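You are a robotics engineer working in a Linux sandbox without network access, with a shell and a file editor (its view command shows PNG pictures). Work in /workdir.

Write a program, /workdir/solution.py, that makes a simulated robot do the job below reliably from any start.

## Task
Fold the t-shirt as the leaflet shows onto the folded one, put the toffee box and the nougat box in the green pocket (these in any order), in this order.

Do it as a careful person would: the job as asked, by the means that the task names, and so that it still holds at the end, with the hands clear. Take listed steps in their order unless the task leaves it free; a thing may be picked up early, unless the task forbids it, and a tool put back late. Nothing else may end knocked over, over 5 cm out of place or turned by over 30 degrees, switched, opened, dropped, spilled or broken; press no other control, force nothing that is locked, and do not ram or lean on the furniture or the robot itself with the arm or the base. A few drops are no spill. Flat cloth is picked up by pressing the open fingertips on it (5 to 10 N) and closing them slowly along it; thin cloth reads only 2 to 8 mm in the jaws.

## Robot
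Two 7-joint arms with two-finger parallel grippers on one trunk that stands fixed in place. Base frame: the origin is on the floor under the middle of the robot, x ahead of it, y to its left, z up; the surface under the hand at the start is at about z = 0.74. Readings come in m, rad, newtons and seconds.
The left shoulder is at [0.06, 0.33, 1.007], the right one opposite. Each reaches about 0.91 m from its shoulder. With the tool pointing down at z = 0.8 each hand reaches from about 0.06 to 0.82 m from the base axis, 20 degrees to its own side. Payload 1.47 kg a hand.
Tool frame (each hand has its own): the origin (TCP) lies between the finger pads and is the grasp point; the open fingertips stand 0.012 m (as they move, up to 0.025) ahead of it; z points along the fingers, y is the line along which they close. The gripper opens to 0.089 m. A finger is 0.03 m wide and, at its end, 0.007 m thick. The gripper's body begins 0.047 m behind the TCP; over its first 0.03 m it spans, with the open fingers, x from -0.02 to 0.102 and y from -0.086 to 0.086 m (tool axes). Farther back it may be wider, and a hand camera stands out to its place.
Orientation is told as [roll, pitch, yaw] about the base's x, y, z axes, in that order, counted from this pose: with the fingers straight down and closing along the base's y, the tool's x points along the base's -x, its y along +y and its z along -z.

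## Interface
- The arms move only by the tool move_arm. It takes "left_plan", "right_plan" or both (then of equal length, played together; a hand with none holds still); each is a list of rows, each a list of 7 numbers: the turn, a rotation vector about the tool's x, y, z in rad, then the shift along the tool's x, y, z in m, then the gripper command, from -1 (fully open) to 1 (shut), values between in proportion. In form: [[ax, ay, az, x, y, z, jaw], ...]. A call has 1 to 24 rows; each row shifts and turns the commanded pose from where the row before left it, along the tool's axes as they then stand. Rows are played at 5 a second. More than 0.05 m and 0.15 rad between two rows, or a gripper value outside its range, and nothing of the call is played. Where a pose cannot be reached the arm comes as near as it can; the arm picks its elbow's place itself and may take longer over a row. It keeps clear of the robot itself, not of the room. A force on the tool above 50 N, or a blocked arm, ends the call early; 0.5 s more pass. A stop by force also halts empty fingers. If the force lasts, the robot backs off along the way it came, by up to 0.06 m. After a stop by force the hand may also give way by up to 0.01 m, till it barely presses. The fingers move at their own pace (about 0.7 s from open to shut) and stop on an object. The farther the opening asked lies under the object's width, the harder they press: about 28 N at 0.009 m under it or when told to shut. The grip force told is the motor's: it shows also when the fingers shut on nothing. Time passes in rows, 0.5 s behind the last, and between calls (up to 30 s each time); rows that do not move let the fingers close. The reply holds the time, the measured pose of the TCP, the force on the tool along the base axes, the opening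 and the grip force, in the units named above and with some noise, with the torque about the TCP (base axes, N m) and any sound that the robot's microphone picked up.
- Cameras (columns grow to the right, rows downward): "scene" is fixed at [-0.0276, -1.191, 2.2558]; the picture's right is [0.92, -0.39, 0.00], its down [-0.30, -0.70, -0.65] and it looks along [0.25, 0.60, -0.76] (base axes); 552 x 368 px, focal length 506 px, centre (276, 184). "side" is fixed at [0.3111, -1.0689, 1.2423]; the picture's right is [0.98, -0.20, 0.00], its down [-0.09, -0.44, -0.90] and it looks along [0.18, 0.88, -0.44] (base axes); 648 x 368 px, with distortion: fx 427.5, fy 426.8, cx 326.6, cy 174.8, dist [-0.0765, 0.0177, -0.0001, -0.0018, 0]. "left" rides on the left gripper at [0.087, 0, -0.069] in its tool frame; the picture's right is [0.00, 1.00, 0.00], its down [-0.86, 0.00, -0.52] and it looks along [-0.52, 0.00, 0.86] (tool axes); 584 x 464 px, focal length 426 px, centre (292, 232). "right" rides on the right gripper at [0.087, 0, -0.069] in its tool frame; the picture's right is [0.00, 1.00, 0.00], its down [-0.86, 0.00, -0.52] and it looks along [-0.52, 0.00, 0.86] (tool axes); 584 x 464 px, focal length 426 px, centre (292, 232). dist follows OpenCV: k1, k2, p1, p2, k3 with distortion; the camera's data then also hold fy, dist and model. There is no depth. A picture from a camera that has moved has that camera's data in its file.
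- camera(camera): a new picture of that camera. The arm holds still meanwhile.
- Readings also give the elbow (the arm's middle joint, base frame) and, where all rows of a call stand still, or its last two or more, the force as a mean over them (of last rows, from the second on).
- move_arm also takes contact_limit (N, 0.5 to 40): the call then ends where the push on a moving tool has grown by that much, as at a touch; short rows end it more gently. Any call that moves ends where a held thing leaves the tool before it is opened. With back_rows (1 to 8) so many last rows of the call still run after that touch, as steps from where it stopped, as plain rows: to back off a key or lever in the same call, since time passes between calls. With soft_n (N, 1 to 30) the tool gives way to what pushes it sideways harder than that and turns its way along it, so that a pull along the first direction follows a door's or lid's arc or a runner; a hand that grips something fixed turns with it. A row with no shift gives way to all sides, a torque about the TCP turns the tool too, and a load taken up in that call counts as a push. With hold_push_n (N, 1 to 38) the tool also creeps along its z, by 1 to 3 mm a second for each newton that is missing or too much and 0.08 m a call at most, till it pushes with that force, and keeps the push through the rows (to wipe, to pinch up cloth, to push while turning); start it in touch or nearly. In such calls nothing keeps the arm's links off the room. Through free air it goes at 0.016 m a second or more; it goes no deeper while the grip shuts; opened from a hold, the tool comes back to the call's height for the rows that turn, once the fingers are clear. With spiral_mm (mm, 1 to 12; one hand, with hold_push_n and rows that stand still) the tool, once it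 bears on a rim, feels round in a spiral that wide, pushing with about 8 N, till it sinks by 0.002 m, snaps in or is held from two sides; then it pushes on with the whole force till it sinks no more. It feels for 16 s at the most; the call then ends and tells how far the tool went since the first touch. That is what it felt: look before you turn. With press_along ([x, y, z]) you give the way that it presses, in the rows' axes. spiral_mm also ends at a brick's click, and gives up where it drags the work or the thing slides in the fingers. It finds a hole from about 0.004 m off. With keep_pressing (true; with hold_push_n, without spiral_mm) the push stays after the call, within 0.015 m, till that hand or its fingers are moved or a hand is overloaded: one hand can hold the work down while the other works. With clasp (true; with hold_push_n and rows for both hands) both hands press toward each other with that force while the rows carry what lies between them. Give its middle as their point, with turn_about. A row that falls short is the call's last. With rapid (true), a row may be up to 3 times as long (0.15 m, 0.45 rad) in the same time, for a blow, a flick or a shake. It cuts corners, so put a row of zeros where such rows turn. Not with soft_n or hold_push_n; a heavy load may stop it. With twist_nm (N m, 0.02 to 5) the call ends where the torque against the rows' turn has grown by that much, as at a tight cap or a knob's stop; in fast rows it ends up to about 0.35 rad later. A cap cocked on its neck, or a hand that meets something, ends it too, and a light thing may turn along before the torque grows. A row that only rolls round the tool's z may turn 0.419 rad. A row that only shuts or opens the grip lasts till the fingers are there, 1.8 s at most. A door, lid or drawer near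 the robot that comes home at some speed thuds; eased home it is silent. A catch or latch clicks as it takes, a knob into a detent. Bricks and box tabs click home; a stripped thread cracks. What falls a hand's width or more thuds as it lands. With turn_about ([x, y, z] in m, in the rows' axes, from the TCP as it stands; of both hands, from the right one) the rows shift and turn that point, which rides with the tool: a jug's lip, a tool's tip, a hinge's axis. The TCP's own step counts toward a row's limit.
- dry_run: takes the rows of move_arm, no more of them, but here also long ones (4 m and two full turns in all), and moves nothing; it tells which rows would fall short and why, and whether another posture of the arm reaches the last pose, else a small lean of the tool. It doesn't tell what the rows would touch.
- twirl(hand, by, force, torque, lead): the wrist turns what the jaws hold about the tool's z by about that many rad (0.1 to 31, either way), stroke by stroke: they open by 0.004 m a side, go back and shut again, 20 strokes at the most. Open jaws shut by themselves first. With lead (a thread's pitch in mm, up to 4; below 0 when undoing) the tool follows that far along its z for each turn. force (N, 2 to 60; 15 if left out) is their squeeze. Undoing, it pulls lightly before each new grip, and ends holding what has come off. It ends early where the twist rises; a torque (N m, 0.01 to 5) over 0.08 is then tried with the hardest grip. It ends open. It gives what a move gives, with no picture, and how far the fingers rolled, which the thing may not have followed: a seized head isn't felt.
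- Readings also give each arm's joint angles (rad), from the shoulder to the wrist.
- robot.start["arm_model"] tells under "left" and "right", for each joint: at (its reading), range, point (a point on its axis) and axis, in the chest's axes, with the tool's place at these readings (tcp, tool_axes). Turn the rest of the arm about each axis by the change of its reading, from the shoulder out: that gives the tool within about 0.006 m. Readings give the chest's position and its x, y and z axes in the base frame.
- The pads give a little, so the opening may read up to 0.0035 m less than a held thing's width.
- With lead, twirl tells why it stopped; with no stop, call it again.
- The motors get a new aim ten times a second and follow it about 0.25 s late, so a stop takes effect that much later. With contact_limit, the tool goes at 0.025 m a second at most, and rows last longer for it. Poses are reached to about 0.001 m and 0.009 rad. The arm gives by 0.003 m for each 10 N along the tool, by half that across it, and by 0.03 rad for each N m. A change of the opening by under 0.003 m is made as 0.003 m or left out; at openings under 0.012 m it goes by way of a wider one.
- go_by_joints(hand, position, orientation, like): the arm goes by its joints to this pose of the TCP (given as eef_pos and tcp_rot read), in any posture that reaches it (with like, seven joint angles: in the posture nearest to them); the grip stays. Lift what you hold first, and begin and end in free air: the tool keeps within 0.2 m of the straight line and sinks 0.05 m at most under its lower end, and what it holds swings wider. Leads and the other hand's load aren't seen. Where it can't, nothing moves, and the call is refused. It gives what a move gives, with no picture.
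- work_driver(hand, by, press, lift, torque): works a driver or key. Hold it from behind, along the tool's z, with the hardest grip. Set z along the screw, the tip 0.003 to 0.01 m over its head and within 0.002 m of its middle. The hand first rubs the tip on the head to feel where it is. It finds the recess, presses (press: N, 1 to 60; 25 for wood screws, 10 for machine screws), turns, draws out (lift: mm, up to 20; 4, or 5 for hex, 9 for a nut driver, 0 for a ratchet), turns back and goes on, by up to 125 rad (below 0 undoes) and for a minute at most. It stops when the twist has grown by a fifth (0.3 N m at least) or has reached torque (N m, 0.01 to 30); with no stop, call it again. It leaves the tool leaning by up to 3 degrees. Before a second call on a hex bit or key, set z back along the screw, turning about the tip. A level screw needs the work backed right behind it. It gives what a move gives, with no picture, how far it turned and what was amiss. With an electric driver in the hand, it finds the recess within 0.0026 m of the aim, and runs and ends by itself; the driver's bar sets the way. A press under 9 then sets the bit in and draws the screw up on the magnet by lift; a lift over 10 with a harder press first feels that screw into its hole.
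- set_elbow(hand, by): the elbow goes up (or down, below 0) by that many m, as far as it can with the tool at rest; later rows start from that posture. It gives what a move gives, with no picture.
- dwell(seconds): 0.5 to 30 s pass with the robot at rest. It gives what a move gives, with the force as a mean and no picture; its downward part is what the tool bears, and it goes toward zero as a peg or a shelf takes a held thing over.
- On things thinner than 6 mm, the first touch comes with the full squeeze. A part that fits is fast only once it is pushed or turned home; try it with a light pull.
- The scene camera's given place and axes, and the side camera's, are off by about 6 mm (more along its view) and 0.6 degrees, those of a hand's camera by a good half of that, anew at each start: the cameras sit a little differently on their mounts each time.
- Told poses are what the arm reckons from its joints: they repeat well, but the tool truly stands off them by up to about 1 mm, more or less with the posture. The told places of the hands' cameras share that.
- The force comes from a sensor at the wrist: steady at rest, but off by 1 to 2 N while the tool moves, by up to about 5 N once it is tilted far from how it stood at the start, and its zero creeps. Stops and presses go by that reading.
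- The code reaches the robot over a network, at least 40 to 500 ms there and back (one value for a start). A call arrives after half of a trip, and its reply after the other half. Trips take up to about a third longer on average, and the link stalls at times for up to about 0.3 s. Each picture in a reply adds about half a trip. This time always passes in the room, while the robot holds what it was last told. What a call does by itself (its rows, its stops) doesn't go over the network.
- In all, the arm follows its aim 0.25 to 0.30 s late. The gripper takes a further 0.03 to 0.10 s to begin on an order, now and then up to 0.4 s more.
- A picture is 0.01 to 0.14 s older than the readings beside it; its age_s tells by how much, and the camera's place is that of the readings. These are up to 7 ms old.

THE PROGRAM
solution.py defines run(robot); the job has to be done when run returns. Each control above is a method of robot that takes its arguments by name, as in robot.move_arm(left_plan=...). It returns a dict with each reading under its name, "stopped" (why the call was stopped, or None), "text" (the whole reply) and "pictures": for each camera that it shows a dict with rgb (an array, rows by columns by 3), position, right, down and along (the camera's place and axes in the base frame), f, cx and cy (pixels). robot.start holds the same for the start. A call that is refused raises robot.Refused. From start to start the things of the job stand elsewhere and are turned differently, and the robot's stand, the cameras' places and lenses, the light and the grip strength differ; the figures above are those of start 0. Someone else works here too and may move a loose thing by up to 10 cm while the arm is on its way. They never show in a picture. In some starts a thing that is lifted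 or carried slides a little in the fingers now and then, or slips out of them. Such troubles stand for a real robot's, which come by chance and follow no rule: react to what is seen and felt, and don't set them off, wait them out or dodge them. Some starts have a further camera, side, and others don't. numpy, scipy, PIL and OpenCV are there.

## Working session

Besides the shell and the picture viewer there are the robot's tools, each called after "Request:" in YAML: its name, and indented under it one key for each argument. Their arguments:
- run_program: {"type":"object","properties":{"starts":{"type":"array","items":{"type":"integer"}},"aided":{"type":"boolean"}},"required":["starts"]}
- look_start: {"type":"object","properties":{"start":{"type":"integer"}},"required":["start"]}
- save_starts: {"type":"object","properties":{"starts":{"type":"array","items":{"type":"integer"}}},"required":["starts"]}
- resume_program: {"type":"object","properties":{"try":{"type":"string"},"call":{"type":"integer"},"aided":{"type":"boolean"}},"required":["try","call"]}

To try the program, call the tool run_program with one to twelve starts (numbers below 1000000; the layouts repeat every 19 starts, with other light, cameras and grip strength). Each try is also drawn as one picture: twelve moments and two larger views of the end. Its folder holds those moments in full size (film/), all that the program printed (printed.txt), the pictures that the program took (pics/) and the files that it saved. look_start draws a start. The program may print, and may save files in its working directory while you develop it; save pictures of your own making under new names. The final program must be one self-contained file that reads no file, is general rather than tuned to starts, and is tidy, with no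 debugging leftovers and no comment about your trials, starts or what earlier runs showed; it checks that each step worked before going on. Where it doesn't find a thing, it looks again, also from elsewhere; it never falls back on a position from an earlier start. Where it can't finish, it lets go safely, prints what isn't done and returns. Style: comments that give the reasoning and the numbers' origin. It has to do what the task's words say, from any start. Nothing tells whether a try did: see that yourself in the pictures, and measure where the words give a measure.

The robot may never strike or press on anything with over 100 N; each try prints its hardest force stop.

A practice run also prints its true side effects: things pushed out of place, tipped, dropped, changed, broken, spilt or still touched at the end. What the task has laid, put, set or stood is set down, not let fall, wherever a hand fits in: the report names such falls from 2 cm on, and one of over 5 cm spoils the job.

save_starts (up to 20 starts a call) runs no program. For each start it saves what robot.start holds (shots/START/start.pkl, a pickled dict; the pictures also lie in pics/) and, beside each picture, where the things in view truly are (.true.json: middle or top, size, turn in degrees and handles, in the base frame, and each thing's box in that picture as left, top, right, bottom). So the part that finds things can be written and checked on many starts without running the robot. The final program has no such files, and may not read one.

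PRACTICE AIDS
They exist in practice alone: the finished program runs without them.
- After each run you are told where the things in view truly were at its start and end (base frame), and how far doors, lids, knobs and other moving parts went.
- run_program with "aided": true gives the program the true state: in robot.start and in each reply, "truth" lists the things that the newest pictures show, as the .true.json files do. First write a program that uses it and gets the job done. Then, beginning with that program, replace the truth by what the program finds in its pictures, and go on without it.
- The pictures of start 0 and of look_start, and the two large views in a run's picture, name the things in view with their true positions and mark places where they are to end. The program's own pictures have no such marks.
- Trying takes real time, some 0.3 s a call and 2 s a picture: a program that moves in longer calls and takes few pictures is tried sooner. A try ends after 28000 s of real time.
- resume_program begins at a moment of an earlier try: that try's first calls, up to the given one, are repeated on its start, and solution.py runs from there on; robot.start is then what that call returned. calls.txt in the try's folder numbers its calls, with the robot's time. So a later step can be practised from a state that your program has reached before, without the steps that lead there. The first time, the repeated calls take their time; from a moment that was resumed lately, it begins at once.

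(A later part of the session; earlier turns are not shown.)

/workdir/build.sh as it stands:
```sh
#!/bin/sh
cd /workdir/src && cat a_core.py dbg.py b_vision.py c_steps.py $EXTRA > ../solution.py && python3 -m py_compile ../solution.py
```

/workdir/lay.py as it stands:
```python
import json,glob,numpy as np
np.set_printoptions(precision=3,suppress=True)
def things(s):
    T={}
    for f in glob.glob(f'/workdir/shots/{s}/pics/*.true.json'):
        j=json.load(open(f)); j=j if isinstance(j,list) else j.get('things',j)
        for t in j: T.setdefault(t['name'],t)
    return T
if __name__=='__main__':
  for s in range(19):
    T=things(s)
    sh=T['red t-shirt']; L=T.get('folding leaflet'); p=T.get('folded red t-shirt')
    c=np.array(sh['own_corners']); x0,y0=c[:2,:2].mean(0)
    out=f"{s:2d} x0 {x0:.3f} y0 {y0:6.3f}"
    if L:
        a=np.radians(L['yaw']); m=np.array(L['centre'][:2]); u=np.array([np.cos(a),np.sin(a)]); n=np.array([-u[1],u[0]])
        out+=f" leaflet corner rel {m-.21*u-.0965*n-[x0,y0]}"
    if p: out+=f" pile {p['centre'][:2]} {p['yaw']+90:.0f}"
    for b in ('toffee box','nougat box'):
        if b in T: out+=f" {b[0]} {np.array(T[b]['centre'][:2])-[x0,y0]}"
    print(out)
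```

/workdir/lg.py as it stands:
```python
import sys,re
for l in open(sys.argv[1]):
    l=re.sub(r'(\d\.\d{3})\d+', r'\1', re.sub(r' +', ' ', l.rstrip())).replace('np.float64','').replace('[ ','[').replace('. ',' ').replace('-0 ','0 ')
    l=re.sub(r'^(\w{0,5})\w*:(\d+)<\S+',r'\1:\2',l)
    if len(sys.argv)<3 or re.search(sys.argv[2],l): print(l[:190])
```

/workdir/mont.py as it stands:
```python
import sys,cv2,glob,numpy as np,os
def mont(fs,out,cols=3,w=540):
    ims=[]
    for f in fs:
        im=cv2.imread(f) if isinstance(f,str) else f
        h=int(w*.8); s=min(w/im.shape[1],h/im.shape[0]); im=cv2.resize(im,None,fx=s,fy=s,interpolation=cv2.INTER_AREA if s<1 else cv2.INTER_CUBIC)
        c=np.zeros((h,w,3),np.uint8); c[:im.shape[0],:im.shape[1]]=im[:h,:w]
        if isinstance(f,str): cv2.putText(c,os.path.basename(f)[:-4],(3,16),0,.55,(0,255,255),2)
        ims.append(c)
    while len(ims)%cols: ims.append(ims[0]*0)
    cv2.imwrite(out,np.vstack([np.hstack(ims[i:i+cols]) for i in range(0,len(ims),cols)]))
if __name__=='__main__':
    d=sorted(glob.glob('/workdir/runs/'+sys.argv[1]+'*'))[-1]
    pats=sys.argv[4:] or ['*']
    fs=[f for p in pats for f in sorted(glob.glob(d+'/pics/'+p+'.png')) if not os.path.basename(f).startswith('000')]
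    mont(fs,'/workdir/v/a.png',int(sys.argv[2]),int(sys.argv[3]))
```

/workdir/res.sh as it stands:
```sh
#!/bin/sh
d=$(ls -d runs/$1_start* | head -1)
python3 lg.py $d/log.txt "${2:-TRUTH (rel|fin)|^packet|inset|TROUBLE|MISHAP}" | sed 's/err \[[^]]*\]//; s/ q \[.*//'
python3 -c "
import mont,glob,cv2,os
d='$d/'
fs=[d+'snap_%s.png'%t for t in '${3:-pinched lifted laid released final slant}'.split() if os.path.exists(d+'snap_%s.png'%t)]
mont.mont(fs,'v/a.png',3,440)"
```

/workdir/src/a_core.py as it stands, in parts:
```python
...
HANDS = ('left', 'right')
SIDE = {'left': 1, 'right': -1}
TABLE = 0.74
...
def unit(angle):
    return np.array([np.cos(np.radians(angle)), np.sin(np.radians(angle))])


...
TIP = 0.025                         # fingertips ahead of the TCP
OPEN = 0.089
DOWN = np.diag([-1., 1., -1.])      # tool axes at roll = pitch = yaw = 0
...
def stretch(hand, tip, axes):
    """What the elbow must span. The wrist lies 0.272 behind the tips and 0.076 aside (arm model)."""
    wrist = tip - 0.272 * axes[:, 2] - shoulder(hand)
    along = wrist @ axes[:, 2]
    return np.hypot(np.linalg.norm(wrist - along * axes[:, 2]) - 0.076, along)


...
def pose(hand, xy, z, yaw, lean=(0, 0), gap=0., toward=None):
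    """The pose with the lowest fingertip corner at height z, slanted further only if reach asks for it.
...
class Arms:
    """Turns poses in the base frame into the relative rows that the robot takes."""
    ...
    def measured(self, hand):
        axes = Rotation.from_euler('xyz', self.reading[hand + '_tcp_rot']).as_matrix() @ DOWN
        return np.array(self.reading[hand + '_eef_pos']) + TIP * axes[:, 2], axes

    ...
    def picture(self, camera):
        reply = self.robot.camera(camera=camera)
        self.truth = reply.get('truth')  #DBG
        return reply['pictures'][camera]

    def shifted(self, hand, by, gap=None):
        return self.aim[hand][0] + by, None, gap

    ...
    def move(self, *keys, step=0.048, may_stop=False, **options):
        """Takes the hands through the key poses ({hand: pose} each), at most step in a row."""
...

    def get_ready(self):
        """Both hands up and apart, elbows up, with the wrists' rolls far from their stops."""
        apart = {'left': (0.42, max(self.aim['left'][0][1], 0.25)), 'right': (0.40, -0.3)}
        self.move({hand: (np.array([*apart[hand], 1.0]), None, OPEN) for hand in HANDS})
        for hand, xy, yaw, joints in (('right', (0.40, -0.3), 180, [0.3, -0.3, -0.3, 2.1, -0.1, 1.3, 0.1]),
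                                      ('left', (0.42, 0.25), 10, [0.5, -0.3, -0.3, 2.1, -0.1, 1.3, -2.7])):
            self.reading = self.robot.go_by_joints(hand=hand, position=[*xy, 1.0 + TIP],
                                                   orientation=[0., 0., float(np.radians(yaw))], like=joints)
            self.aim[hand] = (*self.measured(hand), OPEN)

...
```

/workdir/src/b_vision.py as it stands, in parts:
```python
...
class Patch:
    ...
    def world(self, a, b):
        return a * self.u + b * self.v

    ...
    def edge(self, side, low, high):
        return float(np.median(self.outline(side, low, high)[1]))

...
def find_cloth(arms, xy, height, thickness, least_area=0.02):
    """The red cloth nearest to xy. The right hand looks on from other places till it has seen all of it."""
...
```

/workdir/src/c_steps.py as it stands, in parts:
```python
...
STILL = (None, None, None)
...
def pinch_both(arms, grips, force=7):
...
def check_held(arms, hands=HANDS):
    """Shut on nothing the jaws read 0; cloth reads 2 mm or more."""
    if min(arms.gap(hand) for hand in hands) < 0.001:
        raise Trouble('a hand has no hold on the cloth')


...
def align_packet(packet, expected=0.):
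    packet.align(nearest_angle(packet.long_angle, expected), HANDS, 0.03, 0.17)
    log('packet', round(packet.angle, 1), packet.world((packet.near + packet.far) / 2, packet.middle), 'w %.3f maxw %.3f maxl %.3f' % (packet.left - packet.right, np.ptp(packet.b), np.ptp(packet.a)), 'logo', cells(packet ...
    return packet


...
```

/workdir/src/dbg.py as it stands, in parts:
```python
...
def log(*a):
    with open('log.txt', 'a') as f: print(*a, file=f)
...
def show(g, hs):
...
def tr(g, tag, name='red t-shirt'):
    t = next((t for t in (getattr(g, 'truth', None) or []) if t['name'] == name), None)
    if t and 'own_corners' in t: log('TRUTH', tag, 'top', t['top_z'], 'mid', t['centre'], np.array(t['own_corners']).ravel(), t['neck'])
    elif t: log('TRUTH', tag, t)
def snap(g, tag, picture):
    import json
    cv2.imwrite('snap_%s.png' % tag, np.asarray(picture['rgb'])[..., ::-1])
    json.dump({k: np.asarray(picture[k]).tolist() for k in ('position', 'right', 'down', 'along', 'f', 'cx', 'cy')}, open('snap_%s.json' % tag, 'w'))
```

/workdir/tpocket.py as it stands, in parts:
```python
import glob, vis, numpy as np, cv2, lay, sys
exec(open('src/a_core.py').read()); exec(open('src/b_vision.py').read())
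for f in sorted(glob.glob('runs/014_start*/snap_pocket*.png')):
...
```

View /workdir/v/a.png

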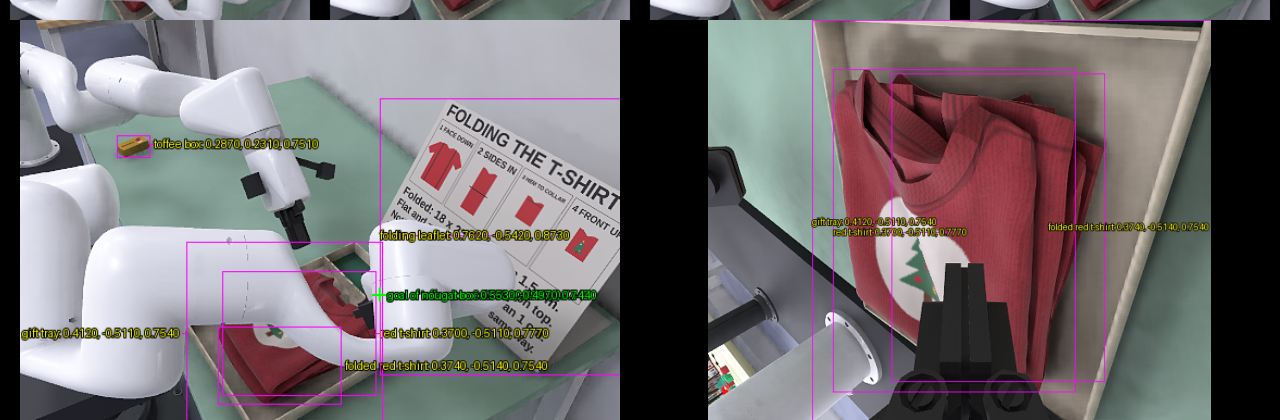

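```bash
cd /workdir && cp src/x1.py old/x1_sideflip.py && cat > src/x1.py <<'EOF'


def shot(arms, tag, camera='right'):
    snap(arms, tag, arms.picture(camera)); tr(arms, tag)


def front_up(arms, packet, near_limit):
    gap, bite, high = V['flip']
    fold = packet.edge('far', packet.middle - 0.07, packet.middle + 0.07)

    def hands(a, height, lean=0, opening=0.):
        return {hand: pose(hand, packet.world(a, packet.middle + SIDE[hand] * 0.066), TABLE + 0.004 + height,
                           SIDE[hand] * 270 + packet.angle, lean * packet.u - SIDE[hand] * 4 * packet.v, opening)
                for hand in HANDS}

    grip = fold - bite + gap / 2
    arms.move(*({hand: pose(hand, packet.world(grip - 0.08, packet.middle + SIDE[hand] * 0.2), 0.93, yaw, gap=gap)
                 for hand, yaw in zip(HANDS, yaws)} for yaws in ((180, 150), (225, 120), (270, 90))),
              hands(grip, 0.08, -10, gap))
    pinch_both(arms, hands(grip, 0.002, -10, gap))
    end = near_limit + 0.03
    start = max(grip, end + 0.44)
    arms.move(hands(grip + 0.01, 0.01), hands(start, 0.01), step=0.03)
    arms.move(hands(start - 0.02, 0.04), hands(start - 0.08, 0.75 * high), hands(start - 0.18, high), hands(start - 0.26, high, 10), step=0.03)
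    shot(arms, 'rolling', 'side')
    arms.move(hands(start - 0.33, 0.7 * high, 15), hands(start - 0.39, 0.04, 20), hands(start - 0.44, 0.012, 20), step=0.03)
    arms.move(hands(start - 0.44, 0.012, 20, 0.04), hands(start - 0.46, 0.03, 15, 0.04), step=0.015)
    arms.move(hands(start - 0.44, 0.11, 5, 0.04))
    arms.move({'left': pose('left', (0.42, 0.35), 0.98, 180, gap=0.04),
               'right': pose('right', packet.world(start - 0.3, packet.middle - 0.1), 0.95, 135, gap=0.04)})
    return packet.world(start - 0.36, packet.middle)


def onto_pile(arms, packet, pile):
    gap, bite, d, scoop, final_lean = V['fin']
    length = packet.far - packet.near
    at = packet.far - d
    edges = {hand: packet.edge(hand, at - 0.015, at + 0.015) - packet.middle for hand in HANDS}

    def hands(frame, a, z, roll, lean, inset, opening=0.):
        key = {}
        for hand in HANDS:
            axes = Rotation.from_euler('xyz', [SIDE[hand] * lean, -roll, frame.angle + 180], degrees=True).as_matrix() @ DOWN
            key[hand] = (np.array([*frame.world(a, frame.middle + edges[hand] - SIDE[hand] * inset), z]), axes, opening)
        return key

    def pinching(z, opening, command=None):
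        return hands(packet, at, z, 0, scoop, bite - opening / 2, opening if command is None else command)

    low = TABLE + 0.004 + gap / 2 * np.sin(np.radians(scoop))
    arms.move({hand: pose(hand, packet.world(at, packet.middle + SIDE[hand] * 0.2), 0.95, 180, gap=gap) for hand in HANDS},
              pinching(low + 0.08, gap))
    arms.move(*(pinching(low + up, gap) for up in (0.035, 0.012, 0)))
    still = {hand: STILL for hand in HANDS}
    arms.move(still, still, still, hold_push_n=7)
    z = np.mean([arms.aim[hand][0][2] for hand in HANDS])
    openings = np.linspace(gap, 0.014, int(np.ceil((gap - 0.014) / 0.005)) + 1)[1:]
    arms.move(*(pinching(z, opening) for opening in openings), pinching(z, 0.011, 0.), hold_push_n=7)
    check_held(arms)
    inset = np.mean([SIDE[h] * (packet.middle + edges[h] - arms.measured(h)[0][:2] @ packet.v) for h in HANDS]) - V['pull']
    log('inset', inset)
    shot(arms, 'pinched')
    hang = length - d
    arms.move(hands(packet, at - 0.005, TABLE + 0.04, 0, 35, inset), hands(packet, at - 0.02, TABLE + hang + 0.055, -15, final_lean, inset), step=0.03)
    shot(arms, 'lifted')
    check_held(arms)
    end = (pile.near + pile.far) / 2 + length / 2 - d + 0.008
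    touch = end - hang + 0.02
    top = TABLE + 0.025
    arms.move(hands(pile, touch, top + hang + 0.03, -15, final_lean, inset), step=0.03)
    arms.move(hands(pile, touch + 0.005, top + hang - 0.005, -15, final_lean, inset), hands(pile, touch + 0.05, top + hang - 0.045, -12, final_lean, inset),
              hands(pile, end - 0.045, top + 0.06, -7, final_lean, inset), hands(pile, end - 0.015, top + 0.03, -3, final_lean, inset),
              hands(pile, end, top + 0.018, 0, final_lean, inset), step=0.025)
    arms.move(hands(pile, end, top + 0.018, 0, final_lean, inset, 0.03), hands(pile, end, top + 0.018, 0, final_lean, inset, 0.03), hands(pile, end, top + 0.022, 0, final_lean, -0.025, 0.03), step=0.012)
    arms.move(hands(pile, end, top + 0.1, 0, final_lean, -0.04, 0.03))
    arms.move({'left': arms.shifted('left', [0, 0.15, 0.05])})


def run(robot):
    global V
    V = dict(flip=(0.04, 0.03, 0.13), fin=(0.04, 0.03, 0.065, 18, 55), pull=0.002)
    arms = Arms(robot)
    try:
        pile = align_packet(find_cloth(arms, (0.37, -0.52), 0.5, 0.02))
        packet = align_packet(find_cloth(arms, (0.48, -0.1), 0.46, 0.013))
        where = front_up(arms, packet, 0.22)
        packet = align_packet(find_cloth(arms, where, 0.42, 0.013)); snap(arms, 'flipped', packet.picture); tr(arms, 'flipped')
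        onto_pile(arms, packet, pile)
        top = align_packet(find_cloth(arms, pile.centre, 0.4, 0.04)); tr(arms, 'final'); snap(arms, 'final', top.picture)
        snap(arms, 'slant', (arms.move({'right': pose('right', pile.centre + [0, -0.2], 0.84, 90, (0, 75), OPEN)}), arms.picture('right'))[1])
    except (Trouble, robot.Refused) as trouble:
        print(str(trouble)[:80]); log('TROUBLE', trouble)
EOF
EXTRA=x1.py ./build.sh
```

```text
(no output)
```

Request:
resume_program:
  try: "014_start5"
  call: 49
  aided: true

```text
start 5: the program ran to its end; ended at 169 s after 26 calls; force stops 0; side effects: tee is still touched; picture: runs/019_start5/film.png
truly, at the start (base frame, m): red t-shirt middle [0.451, -0.08, 0.742], its own corners (two of the hem, then the upper outer ends) [[0.22, 0.087, 0.742], [0.22, -0.246, 0.742], [0.566, -0.332, 0.743], [0.566, 0.173, 0.743]], the middle of its top edge [0.654, -0.08, 0.742], 100% lying open; toffee box middle [0.287, 0.231, 0.751], turned -164.0 degrees; green pocket top [0.553, -0.501, 0.744], turned -85.0 degrees; nougat box middle [0.554, 0.21, 0.75], turned -5.0 degrees; folded red t-shirt middle [0.374, -0.517, 0.754], turned -85.0 degrees; gift tray middle [0.412, -0.514, 0.754], turned -85.0 degrees
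truly, at the end (base frame, m): red t-shirt middle [0.283, -0.384, 0.913], its own corners (two of the hem, then the upper outer ends) [[0.344, -0.345, 0.958], [0.348, -0.428, 0.954], [0.275, -0.321, 0.94], [0.291, -0.446, 0.952]], the middle of its top edge [0.363, -0.381, 0.969], 18% lying open; toffee box middle [0.287, 0.231, 0.751], turned -164.0 degrees; green pocket top [0.553, -0.501, 0.744], turned -85.0 degrees; nougat box middle [0.554, 0.21, 0.75], turned -5.0 degrees; folded red t-shirt middle [0.374, -0.517, 0.754], turned -85.0 degrees; gift tray middle [0.412, -0.514, 0.754], turned -85.0 degrees
a hand fell short of its aim
```

```bash
cd /workdir && ./res.sh 019 'TRUTH|^packet|inset|TROUBLE' 'rolling flipped pinched lifted final slant'
```

```text
packet 5.6 [0.368 -0.522] w 0.174 maxw 0.178 maxl 0.217 logo [0.353 -0.522]
packet -0.4 [0.474 -0.124] w 0.175 maxw 0.179 maxl 0.218 logo None
TRUTH rolling top 0.897 mid [0.454, -0.119, 0.804] [0.496 -0.108 0.744 0.485 -0.16 0.744 0.449 -0.056 0.778 0.484 -0.183 0.783] [0.493, -0.125, 0.742]
packet -2.4 [0.333 -0.119] w 0.175 maxw 0.184 maxl 0.230 logo [0.328 -0.115]
TRUTH flipped top 0.777 mid [0.323, -0.115, 0.752] [0.414 -0.087 0.743 0.418 -0.156 0.745 0.345 -0.048 0.749 0.36 -0.183 0.756] [0.443, -0.118, 0.742]
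inset 0.023
TRUTH pinched top 0.779 mid [0.323, -0.115, 0.752] [0.414 -0.087 0.747 0.419 -0.155 0.746 0.345 -0.051 0.75 0.361 -0.179 0.747] [0.443, -0.117, 0.742]
TRUTH lifted top 0.983 mid [0.336, -0.111, 0.909] [0.401 -0.083 0.947 0.406 -0.157 0.944 0.331 -0.056 0.939 0.344 -0.171 0.953] [0.425, -0.115, 0.956]
TROUBLE a hand fell short of its aim
```

View /workdir/v/a.png

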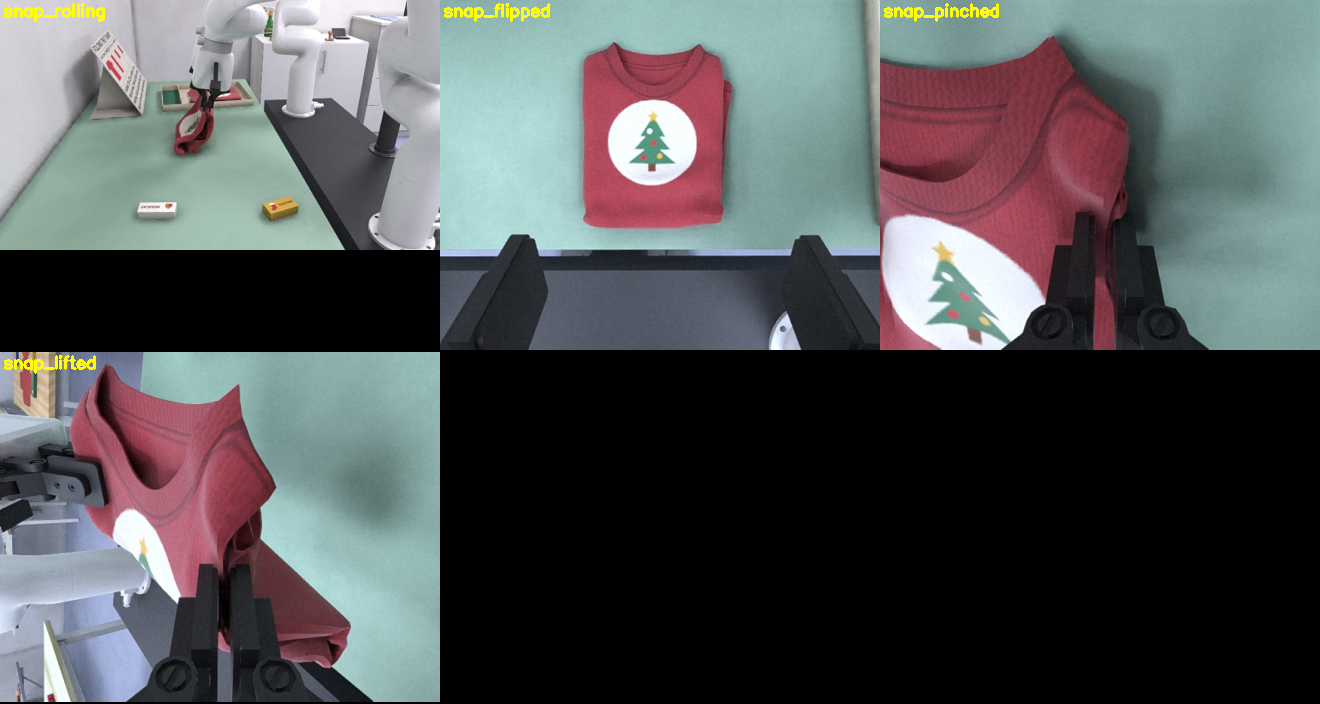

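```bash
cd /workdir && python3 lg.py runs/019_start5/log.txt 'onto_' | tail -8; sed -n '/^26/p;/^25/p' runs/019_start5/calls.txt | cut -c1-300; python3 lay.py | cut -c1-200
```

```text
onto_:911 l t 162.5 [0.385 -0.057 0.747] err [-1 -2 2.] F [-0.4, 1.6, 8.1] gap 0.008 16.4 clear 0.033 (6,6) ez 1.11 q [2.6 -1.2 -1.8 2.2 -1.4 0.8 1.6]
onto_:911 r t 162.5 [0.38 -0.187 0.747] err [0 0 3.] F [0.6, -1.1, 8.6] gap 0.006 9.4 clear 0.033 (6,6) ez 1.08 q [-1.5 1.3 1.5 2.7 -1.4 1 1.1]
onto_:917 l t 165.2 [0.365 -0.054 0.96 ] err [-1 0 -0.] F [-0.5, -0.1, 0.3] gap 0.007 13.7 clear 0.124 (6,6) ez 1.09 q [2.1 -1.3 -1.5 2.6 -1.5 0.4 1.4]
onto_:917 r t 165.2 [0.359 -0.187 0.96 ] err [-1 1 -0.] F [-0.3, 0.3, -0.1] gap 0.004 27.6 clear 0.124 (6,6) ez 0.97 q [-2 1.8 1.8 2.8 -0.9 1 0.6]
onto_:923 l t 167.9 [0.31 -0.309 0.96 ] err [35 154 0.] F [-0.2, -3.4, 0.1] gap 0.007 14.2 clear 0.141 (6,6) ez 1.07 q [3.1 -1.4 -1.5 2 -2.1 0.7 2.1]
onto_:923 r t 167.9 [0.311 -0.46 0.96 ] err [23 138 0.] F [-0.1, 3.4, -0.3] gap 0.004 27.8 clear 0.141 (6,6) ez 0.99 q [-2.3 1.7 1.9 2.2 -0.5 1.7 0 ]
onto_:923 l t 168.8 [0.309 -0.311 0.961] err [34 153 1.] F [0.0, -9.7, -0.1] gap 0.007 14.8 clear 0.143 (5,0) ez 1.07 q [3.1 -1.4 -1.5 2 -2.1 0.7 2.1]
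onto_:923 r t 168.8 [0.308 -0.473 0.96 ] err [20 125 0.] F [0.1, 9.9, 0.0] gap 0.004 27.8 clear 0.143 (5,0) ez 0.99 q [-2.3 1.7 1.9 2.2 -0.5 1.8 -0.1]
25 64.4 s move_arm
26 66.5 s move_arm
 0 x0 0.220 y0 -0.029 pile [0.361, -0.504] 5 t [0.108 0.309] n [0.244 0.414]
 1 x0 0.369 y0  0.120 pile [0.529, -0.355] 6 t [0.21  0.252] n [0.371 0.332]
 2 x0 0.194 y0  0.100 leaflet corner rel [ 0.442 -0.201] pile [0.355, -0.354] -3 t [0.192 0.322] n [0.378 0.294]
 3 x0 0.270 y0  0.070 t [0.195 0.399] n [0.26  0.288]
 4 x0 0.210 y0  0.004 pile [0.39, -0.426] 0 t [0.187 0.387] n [0.14  0.267]
 5 x0 0.220 y0 -0.080 pile [0.374, -0.517] 5 t [0.067 0.31 ] n [0.334 0.289]
 6 x0 0.270 y0  0.021 pile [0.439, -0.42] 7 t [0.165 0.302] n [0.27  0.389]
 7 x0 0.284 y0 -0.003 t [0.116 0.325] n [0.364 0.282]
 8 x0 0.270 y0 -0.080 pile [0.424, -0.496] -7 t [0.19  0.339] n [0.201 0.243]
 9 x0 0.203 y0  0.050 leaflet corner rel [ 0.453 -0.238] pile [0.395, -0.403] -5 t [0.101 0.232] n [0.222 0.297]
10 x0 0.270 y0 -0.029 pile [0.424, -0.44] 1 t [0.216 0.363] n [0.371 0.334]
11 x0 0.271 y0 -0.009 pile [0.411, -0.48] 1 t [0.339 0.321] n [0.175 0.348]
12 x0 0.270 y0 -0.080 leaflet corner rel [ 0.43  -0.195] pile [0.413, -0.534] 6 t [0.277 0.287] n [0.346 0.38 ]
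13 x0 0.320 y0 -0.029 leaflet corner rel [ 0.445 -0.218] pile [0.478, -0.471] -15 t [0.084 0.333] n [0.355 0.349]
14 x0 0.220 y0  0.021 leaflet corner rel [ 0.437 -0.188] pile [0.388, -0.376] -3 t [0.049 0.302] n [0.442 0.237]
15 x0 0.220 y0 -0.080 leaflet corner rel [ 0.433 -0.164] pile [0.371, -0.495] -6 t [0.21  0.297] n [0.123 0.229]
16 x0 0.222 y0 -0.004 leaflet corner rel [ 0.394 -0.24 ] pile [0.375, -0.483] 0 t [0.111 0.263] n [0.366 0.345]
17 x0 0.220 y0 -0.029 pile [0.378, -0.453] -14 t [0.257 0.434] n [0.429 0.228]
18 x0 0.373 y0  0.098 pile [0.515, -0.342] 1 t [0.206 0.375] n [0.143 0.236]
```

```bash
cd /workdir && cat > qs.py <<'EOF'
import sys,glob,re,numpy as np,collections
D=collections.defaultdict(list)
for f in glob.glob('runs/%s_start*/log.txt'%sys.argv[1]):
    for l in open(f):
        m=re.match(r'(\w+):\d+<(\w+):\d+ ([lr]) t .*clear (\S+) .* q \[([^]]*)\]',l)
        if m:
            k=m[2] if m[1] in('pinch','pinch_both','hover_over','park_left','look_down') else m[1]
            e=re.search(r'ez (\S+)',l)
            D[k,m[3]].append([*map(float,m[5].split()),float(m[4]),float(e[1]) if e else 9])
for k,v in D.items():
    v=np.array(v); print('%-14s %s'%k,len(v),' '.join('%.1f..%.1f'%(a,b) for a,b in zip(v.min(0)[:7],v.max(0))),'clear %.3f ez %.2f'%(v[:,7].min(),v[:,8].min()),'neg %d%%'%(100*(v[:,1]<0).mean()))
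EOF
python3 qs.py 014; python3 lg.py runs/019_start5/log.txt ' l t ' | sed 's/err.*ez//' | head -12
```

```text
get_ready      l 15 -1.7..1.5 -0.8..1.4 -0.9..2.0 1.8..2.3 -0.6..0.7 1.3..1.5 -2.8..2.5 clear 0.401 ez 9.00 neg 86%
get_ready      r 15 -1.8..1.4 -1.0..1.0 -0.9..2.2 2.3..2.3 -0.7..0.0 1.3..1.6 -3.0..2.3 clear 0.401 ez 9.00 neg 93%
find_cloth     r 95 -2.4..0.7 -1.1..1.6 -0.5..3.0 0.8..2.5 -1.1..0.3 0.9..1.9 -0.6..1.4 clear 0.020 ez 9.00 neg 47%
face_down      l 97 -0.5..0.8 -0.5..1.3 -0.5..0.8 0.4..2.3 -0.8..0.3 0.6..1.7 -3.1..-2.4 clear 0.005 ez 9.00 neg 10%
face_down      r 87 0.2..0.9 -0.8..0.8 0.1..1.0 1.5..3.0 -0.5..1.1 0.3..1.1 0.2..1.6 clear 0.005 ez 9.00 neg 39%
second_side    l 80 -0.3..0.9 -0.5..1.1 -0.5..0.5 0.9..2.3 -0.4..0.3 0.5..1.3 -3.1..-2.2 clear 0.046 ez 9.00 neg 12%
second_side    r 70 -1.2..0.6 -0.7..0.8 0.4..2.2 1.6..2.9 -0.7..0.9 0.1..1.0 -0.0..1.8 clear 0.046 ez 9.00 neg 17%
hem_to_collar  l 100 -2.0..0.6 -1.3..1.2 -0.0..2.3 0.9..2.9 -0.8..1.0 0.2..1.4 -0.2..3.1 clear 0.007 ez 9.00 neg 49%
hem_to_collar  r 100 -2.2..0.2 -1.1..1.2 0.2..3.0 0.9..2.9 -0.9..1.3 0.2..1.4 0.9..3.1 clear 0.007 ez 9.00 neg 45%
slide          r 62 -2.3..0.5 -1.1..1.2 0.5..2.9 0.3..2.2 -1.0..1.0 0.7..1.6 -1.3..2.5 clear 0.179 ez 9.00 neg 32%
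onto_pile      l 106 -2.3..1.4 -0.4..1.5 -0.2..2.4 0.9..2.3 -1.0..1.1 -0.7..1.7 -2.3..0.7 clear 0.033 ez 9.00 neg 0%
onto_pile      r 94 -2.8..0.5 -0.8..1.5 -0.1..2.4 1.3..2.9 -1.1..0.9 0.6..1.6 0.3..2.6 clear 0.033 ez 9.00 neg 12%
find_pocket    r 19 -3.1..-0.1 -0.9..1.0 0.8..2.2 0.8..2.0 -1.2..0.9 1.0..1.9 -2.6..2.1 clear 0.354 ez 9.00 neg 47%
make_room      r 2 -1.9..-1.8 -1.3..-1.1 0.9..1.0 2.1..2.2 0.8..0.9 1.7..1.9 -1.1..-1.0 clear 0.302 ez 9.00 neg 100%
find_box       l 2 -2.2..-2.1 1.0..1.0 2.7..2.7 2.4..2.4 -0.7..-0.7 1.3..1.3 0.7..0.7 clear 0.302 ez 9.00 neg 0%
take_box       l 5 -0.7..-0.6 0.5..0.6 0.9..1.0 2.0..2.1 -0.7..-0.6 0.8..0.9 0.5..0.6 clear 0.318 ez 9.00 neg 0%
stow_boxes     l 1 -0.2..-0.2 0.6..0.6 1.0..1.0 2.0..2.0 -0.6..-0.6 0.9..0.9 1.0..1.0 clear 0.240 ez 9.00 neg 0%
set_down       l 4 -0.3..-0.2 0.5..0.7 0.9..1.1 1.9..2.0 -0.7..-0.5 0.8..1.0 0.9..1.0 clear 0.220 ez 9.00 neg 0%
make_room      l 2 -2.1..-2.0 0.8..0.8 2.2..2.2 2.2..2.2 -0.6..-0.6 1.5..1.5 0.4..0.4 clear 0.302 ez 9.00 neg 0%
find_box       r 1 -1.2..-1.2 -1.5..-1.5 0.8..0.8 1.8..1.8 1.3..1.3 1.8..1.8 -0.0..-0.0 clear 0.249 ez 9.00 neg 100%
take_box       r 10 -1.4..0.8 -1.7..0.8 0.5..1.5 1.6..1.8 -0.5..1.7 0.9..1.8 0.0..1.2 clear 0.092 ez 9.00 neg 50%
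stow_boxes     r 4 -2.5..-0.2 -1.6..0.3 -0.3..1.4 1.8..2.4 -0.0..1.5 0.7..1.7 -0.6..1.3 clear 0.440 ez 9.00 neg 50%
set_down       r 8 -2.6..-0.3 -1.6..0.4 0.0..1.5 1.7..2.1 -0.0..1.6 0.6..1.8 0.3..1.2 clear 0.438 ez 9.00 neg 50%
let_go         l 15 -0.9..0.7 0.3..1.5 -0.1..1.6 0.4..1.9 -0.9..1.1 0.7..1.5 -2.5..-0.9 clear 0.087 ez 9.00 neg 0%
let_go         r 15 -0.6..0.5 -0.9..0.8 -0.1..1.3 1.6..3.0 -0.8..0.4 0.8..1.3 0.5..2.5 clear 0.087 ez 9.00 neg 40%
front:870 l t 133.4 [0.572 -0.058 0.829]  1.15 q [0.2 1 0.7 1.1 -0.4 1.3 2.4]
pinch:424 l t 134.6 [0.572 -0.058 0.751]  1.12 q [0.2 1 0.7 1.2 -0.5 1.2 2.4]
pinch:426 l t 135.8 [0.571 -0.059 0.746]  1.12 q [0.2 1 0.7 1.2 -0.5 1.2 2.4]
pinch:429 l t 138.4 [0.571 -0.061 0.749]  1.12 q [0.2 1 0.7 1.2 -0.5 1.2 2.4]
front:876 l t 140.2 [0.689 -0.06 0.753]  1.08 q [0.3 1.2 0.6 0.9 -0.6 1 2.3]
front:877 l t 144.1 [0.43 -0.058 0.872]  1.28 q [0 0.3 0.9 2.1 -0.4 0.8 2.7]
front:879 l t 147.2 [0.251 -0.055 0.757]  1.28 q [2.3 0.3 -1 2.6 -0.2 0.2 3.1]
front:880 l t 148.3 [0.23 -0.055 0.78 ]  1.29 q [2.4 0.2 -1.2 2.6 -0.2 0.4 3 ]
front:881 l t 149.4 [0.249 -0.057 0.857]  1.3 q [2.3 -0.2 -1.2 2.4 -0.3 0.7 3 ]
front:882 l t 152.4 [0.419 0.35 0.98 ]  1.12 q [1.6 -1.3 -1 2.2 -1 1.8 0.8]
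onto_:904 l t 158.0 [0.386 -0.041 0.831]  1.14 q [2.5 -1.1 -1.6 2.2 -1.2 1 1.5]
onto_:906 l t 159.2 [0.387 -0.041 0.75 ]  1.11 q [2.6 -1.2 -1.8 2.2 -1.4 0.8 1.5]
```

```bash
cd /workdir && python3 - <<'EOF'
p='src/a_core.py'; s=open(p).read()
s=s.replace('''    def get_ready(self):''','''    def take_posture(self, hand, xy, yaw, joints):
        """Goes by the joints to an upright pose 0.24 above the table, in the posture nearest to these angles."""
        self.reading = self.robot.go_by_joints(hand=hand, position=[float(xy[0]), float(xy[1]), TABLE + 0.24 + TIP],
                                               orientation=[0., 0., float(np.radians(yaw))], like=joints)
        self.aim[hand] = (*self.measured(hand), self.aim[hand][2])
        show(self, [hand])  #DBG

    def get_ready(self):''')
open(p,'w').write(s)
p='src/x1.py'; s=open(p).read()
s=s.replace("""    arms.move({hand: pose(hand, packet.world(at, packet.middle + SIDE[hand] * 0.2), 0.95, 180, gap=gap) for hand in HANDS},
              pinching(low + 0.08, gap))""","""    for hand, joints in (('right', [-1.2, 1.0, 1.6, 2.3, -0.9, 1.3, 0.7]), ('left', [-0.5, 0.8, 1.1, 2.2, -0.7, 1.2, 1.0])):
        arms.take_posture(hand, packet.world(at, packet.middle + SIDE[hand] * 0.2), 180, joints)
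    arms.move(pinching(low + 0.08, gap))""")
s=s.replace(", -15, final_lean",", 0, final_lean").replace(", -12, final",", 0, final").replace(", -7, final",", 0, final").replace(", -3, final",", 0, final")
s=s.replace("    shot(arms, 'rolling', 'side')\n","")
s=s.replace("    arms.move(hands(pile, touch + 0.005,","    shot(arms, 'carried', 'side')\n    arms.move(hands(pile, touch + 0.005,")
s=s.replace("flip=(0.04, 0.03, 0.13)","flip=(0.036, 0.026, 0.12)")
open(p,'w').write(s)
EOF
EXTRA=x1.py ./build.sh
```

```text
(no output)
```

Request:
resume_program:
  try: "014_start5"
  call: 49
  aided: true

```text
start 5: the program ran to its end; ended at 189 s after 35 calls; force stops 0; side effects: none; picture: runs/020_start5/film.png
truly, at the start (base frame, m): red t-shirt middle [0.451, -0.08, 0.742], its own corners (two of the hem, then the upper outer ends) [[0.22, 0.087, 0.742], [0.22, -0.246, 0.742], [0.566, -0.332, 0.743], [0.566, 0.173, 0.743]], the middle of its top edge [0.654, -0.08, 0.742], 100% lying open; toffee box middle [0.287, 0.231, 0.751], turned -164.0 degrees; green pocket top [0.553, -0.501, 0.744], turned -85.0 degrees; nougat box middle [0.554, 0.21, 0.75], turned -5.0 degrees; folded red t-shirt middle [0.374, -0.517, 0.754], turned -85.0 degrees; gift tray middle [0.412, -0.514, 0.754], turned -85.0 degrees
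truly, at the end (base frame, m): red t-shirt middle [0.368, -0.522, 0.777], its own corners (two of the hem, then the upper outer ends) [[0.457, -0.487, 0.767], [0.47, -0.544, 0.77], [0.38, -0.455, 0.775], [0.41, -0.584, 0.781]], the middle of its top edge [0.486, -0.507, 0.766], 27% lying open; toffee box middle [0.287, 0.231, 0.751], turned -164.0 degrees; green pocket top [0.555, -0.517, 0.744], turned -85.0 degrees; nougat box middle [0.554, 0.21, 0.75], turned -5.0 degrees; folded red t-shirt middle [0.378, -0.521, 0.754], turned -85.0 degrees; gift tray middle [0.414, -0.528, 0.754], turned -85.0 degrees; folding leaflet middle [0.762, -0.542, 0.873], turned -86.0 degrees
```

```bash
cd /workdir && ./res.sh 020 'TRUTH|^packet|inset|TROUBLE' 'flipped lifted carried final slant'; python3 lg.py runs/020_start5/log.txt '(onto|take).* l t ' | sed 's/err.*ez//'
```

```text
packet 5.6 [0.369 -0.52 ] w 0.174 maxw 0.178 maxl 0.217 logo [0.353 -0.521]
packet -0.4 [0.474 -0.124] w 0.175 maxw 0.179 maxl 0.219 logo None
packet -3.1 [0.336 -0.122] w 0.175 maxw 0.181 maxl 0.229 logo [0.331 -0.119]
TRUTH flipped top 0.779 mid [0.325, -0.118, 0.752] [0.419 -0.094 0.743 0.42 -0.161 0.745 0.348 -0.052 0.749 0.358 -0.188 0.758] [0.444, -0.123, 0.742]
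inset 0.023
TRUTH pinched top 0.779 mid [0.326, -0.119, 0.752] [0.42 -0.096 0.747 0.421 -0.16 0.745 0.349 -0.056 0.75 0.359 -0.185 0.748] [0.444, -0.125, 0.742]
TRUTH lifted top 0.973 mid [0.336, -0.117, 0.915] [0.403 -0.09 0.934 0.404 -0.161 0.935 0.327 -0.061 0.95 0.339 -0.182 0.958] [0.425, -0.122, 0.94]
TRUTH carried top 0.974 mid [0.253, -0.527, 0.916] [0.315 -0.49 0.934 0.328 -0.56 0.936 0.235 -0.473 0.951 0.266 -0.591 0.958] [0.342, -0.519, 0.941]
packet 6.8 [0.376 -0.522] w 0.173 maxw 0.184 maxl 0.223 logo [0.373 -0.522]
TRUTH final top 0.799 mid [0.368, -0.522, 0.777] [0.457 -0.487 0.767 0.47 -0.544 0.77 0.38 -0.455 0.775 0.41 -0.584 0.781] [0.486, -0.507, 0.766]
onto_:911 l t 160.3 [0.396 0.075 0.98 ]  1.3 q [0.5 -0.2 0.2 2.1 0 1.2 0.6]
onto_:912 l t 162.6 [0.389 -0.045 0.831]  1.29 q [0.5 0.1 0.2 2.3 0.4 0.5 0.4]
onto_:913 l t 163.8 [0.389 -0.045 0.75 ]  1.27 q [0.5 0.3 0.3 2.3 0.5 0.3 0.3]
onto_:915 l t 165.0 [0.389 -0.047 0.747]  1.26 q [0.5 0.4 0.3 2.3 0.5 0.3 0.3]
onto_:918 l t 167.2 [0.389 -0.061 0.747]  1.26 q [0.6 0.4 0.3 2.3 0.5 0.3 0.3]
onto_:924 l t 169.8 [0.369 -0.057 0.958]  1.3 q [-0.1 -0.2 0.7 2.5 1.5 0.9 -0.5]
onto_:930 l t 173.3 [0.276 -0.463 0.959]  1.19 q [1.3 0.7 0.1 1.4 0.8 0.1 0.7]
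onto_:932 l t 177.1 [0.418 -0.45 0.783]  1.06 q [0.9 1.2 0.5 1 0.7 0.1 0.3]
onto_:935 l t 179.3 [0.415 -0.4 0.786]  1.09 q [0.7 1.1 0.7 1.3 0.8 -0.1 0 ]
onto_:936 l t 180.3 [0.413 -0.385 0.865]  1.16 q [0.7 0.9 0.6 1.5 0.8 0 0.1]
onto_:937 l t 181.9 [0.414 -0.234 0.913]  1.22 q [0 0.7 1.2 2 1 -0.1 -0.1]
```

View /workdir/v/a.png

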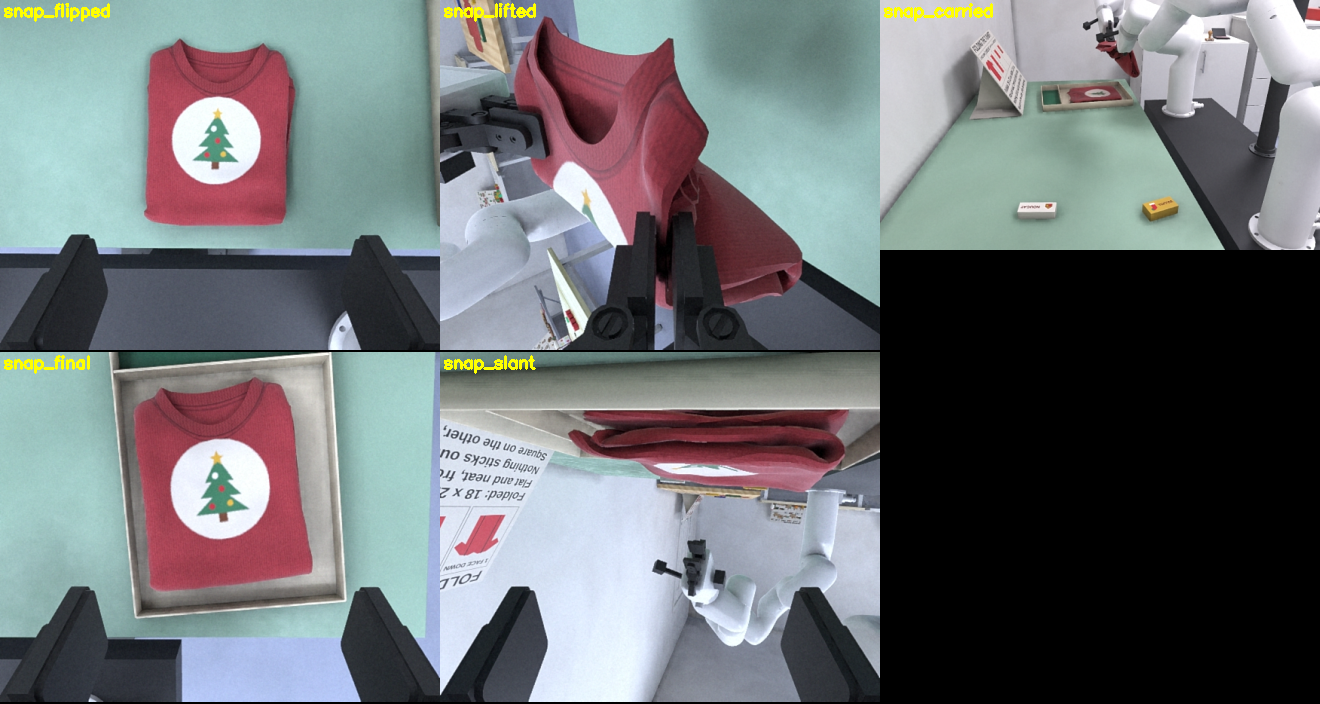

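```bash
cd /workdir && python3 lg.py runs/020_start5/log.txt 'onto_:93[2-6]' | sed 's/gap.*//'; cat > treach.py <<'EOF'
exec(open('src/a_core.py').read())
P={0:(.361,-.504,5),1:(.529,-.355,6),2:(.355,-.354,-3),3:(.452,-.388,1),4:(.39,-.426,0),5:(.374,-.517,5),6:(.439,-.42,7),7:(.433,-.493,-9),8:(.424,-.496,-7),9:(.395,-.403,-5),10:(.424,-.44,1),11:(.411,-.48,1),12:(.413,-.534,6),13:(.478,-.471,-15),14:(.388,-.376,-3),15:(.371,-.495,-6),16:(.375,-.483,0),17:(.378,-.453,-14),18:(.515,-.342,1)}
for s,(x,y,an) in P.items():
    out=[]
    for d in (.065,.09):
        xy=np.array([x,y])+(0.12-d)*unit(an)+.066*unit(an+90); tip=np.array([*xy,.79])
        best=None
        for lean in range(35,61,5):
            for roll in range(0,41,5):
                for tw in range(0,41,5):
                    ax=Rotation.from_euler('xyz',[lean,roll,an+180+tw],degrees=True).as_matrix()@DOWN
                    if stretch('left',tip,ax)<.62:
                        c=(lean-35)*.5+np.hypot(roll,tw*1.5)
                        if best is None or c<best[0]: best=(c,lean,roll,tw)
        out.append((round(np.linalg.norm(xy-[.06,.33]),3),best and best[1:]))
    print(s,out)
print(Rotation.from_euler('xyz',[50,20,180],degrees=True).as_matrix()@DOWN[:,2])
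EOF
python3 treach.py
```

```text
onto_:932 l t 177.1 [0.418 -0.45 0.783] err [-2 -2 0.] F [0.0, 0.1, 0.4] 
onto_:932 r t 177.1 [0.432 -0.582 0.784] err [0 -1 1.] F [-0.1, 0.4, 0.3] 
onto_:935 l t 179.3 [0.415 -0.4 0.786] err [0 1 -1.] F [-0.3, 0.2, 0.4] 
onto_:935 r t 179.3 [0.436 -0.629 0.787] err [-1 0 0.] F [0.2, 0.1, 0.3] 
onto_:936 l t 180.3 [0.413 -0.385 0.865] err [0 1 -0.] F [-0.5, 0.6, 0.6] 
onto_:936 r t 180.3 [0.438 -0.645 0.865] err [0 -1 0.] F [0.1, 0.1, 0.3] 
0 [(np.float64(0.84), (40, 0, 0)), (np.float64(0.832), (40, 0, 0))]
1 [(np.float64(0.802), (35, 0, 0)), (np.float64(0.789), (35, 0, 0))]
2 [(np.float64(0.714), (35, 0, 0)), (np.float64(0.701), (35, 0, 0))]
3 [(np.float64(0.789), (35, 0, 0)), (np.float64(0.776), (35, 0, 0))]
4 [(np.float64(0.79), (35, 0, 0)), (np.float64(0.778), (35, 0, 0))]
5 [(np.float64(0.857), (50, 0, 0)), (np.float64(0.849), (45, 0, 0))]
6 [(np.float64(0.8), (35, 0, 0)), (np.float64(0.79), (35, 0, 0))]
7 [(np.float64(0.883), None), (np.float64(0.867), (60, 15, 5))]
8 [(np.float64(0.878), None), (np.float64(0.863), (60, 5, 5))]
9 [(np.float64(0.78), (35, 0, 0)), (np.float64(0.766), (35, 0, 0))]
10 [(np.float64(0.818), (40, 0, 0)), (np.float64(0.806), (35, 0, 0))]
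11 [(np.float64(0.846), (50, 0, 0)), (np.float64(0.835), (45, 0, 0))]
12 [(np.float64(0.888), None), (np.float64(0.88), None)]
13 [(np.float64(0.896), None), (np.float64(0.878), None)]
14 [(np.float64(0.75), (35, 0, 0)), (np.float64(0.736), (35, 0, 0))]
15 [(np.float64(0.851), (55, 0, 0)), (np.float64(0.838), (45, 0, 0))]
16 [(np.float64(0.834), (40, 0, 0)), (np.float64(0.823), (35, 0, 0))]
17 [(np.float64(0.828), (55, 0, 0)), (np.float64(0.812), (35, 5, 0))]
18 [(np.float64(0.791), (35, 0, 0)), (np.float64(0.775), (35, 0, 0))]
[ 0.21984631 -0.76604444 -0.60402277]
```

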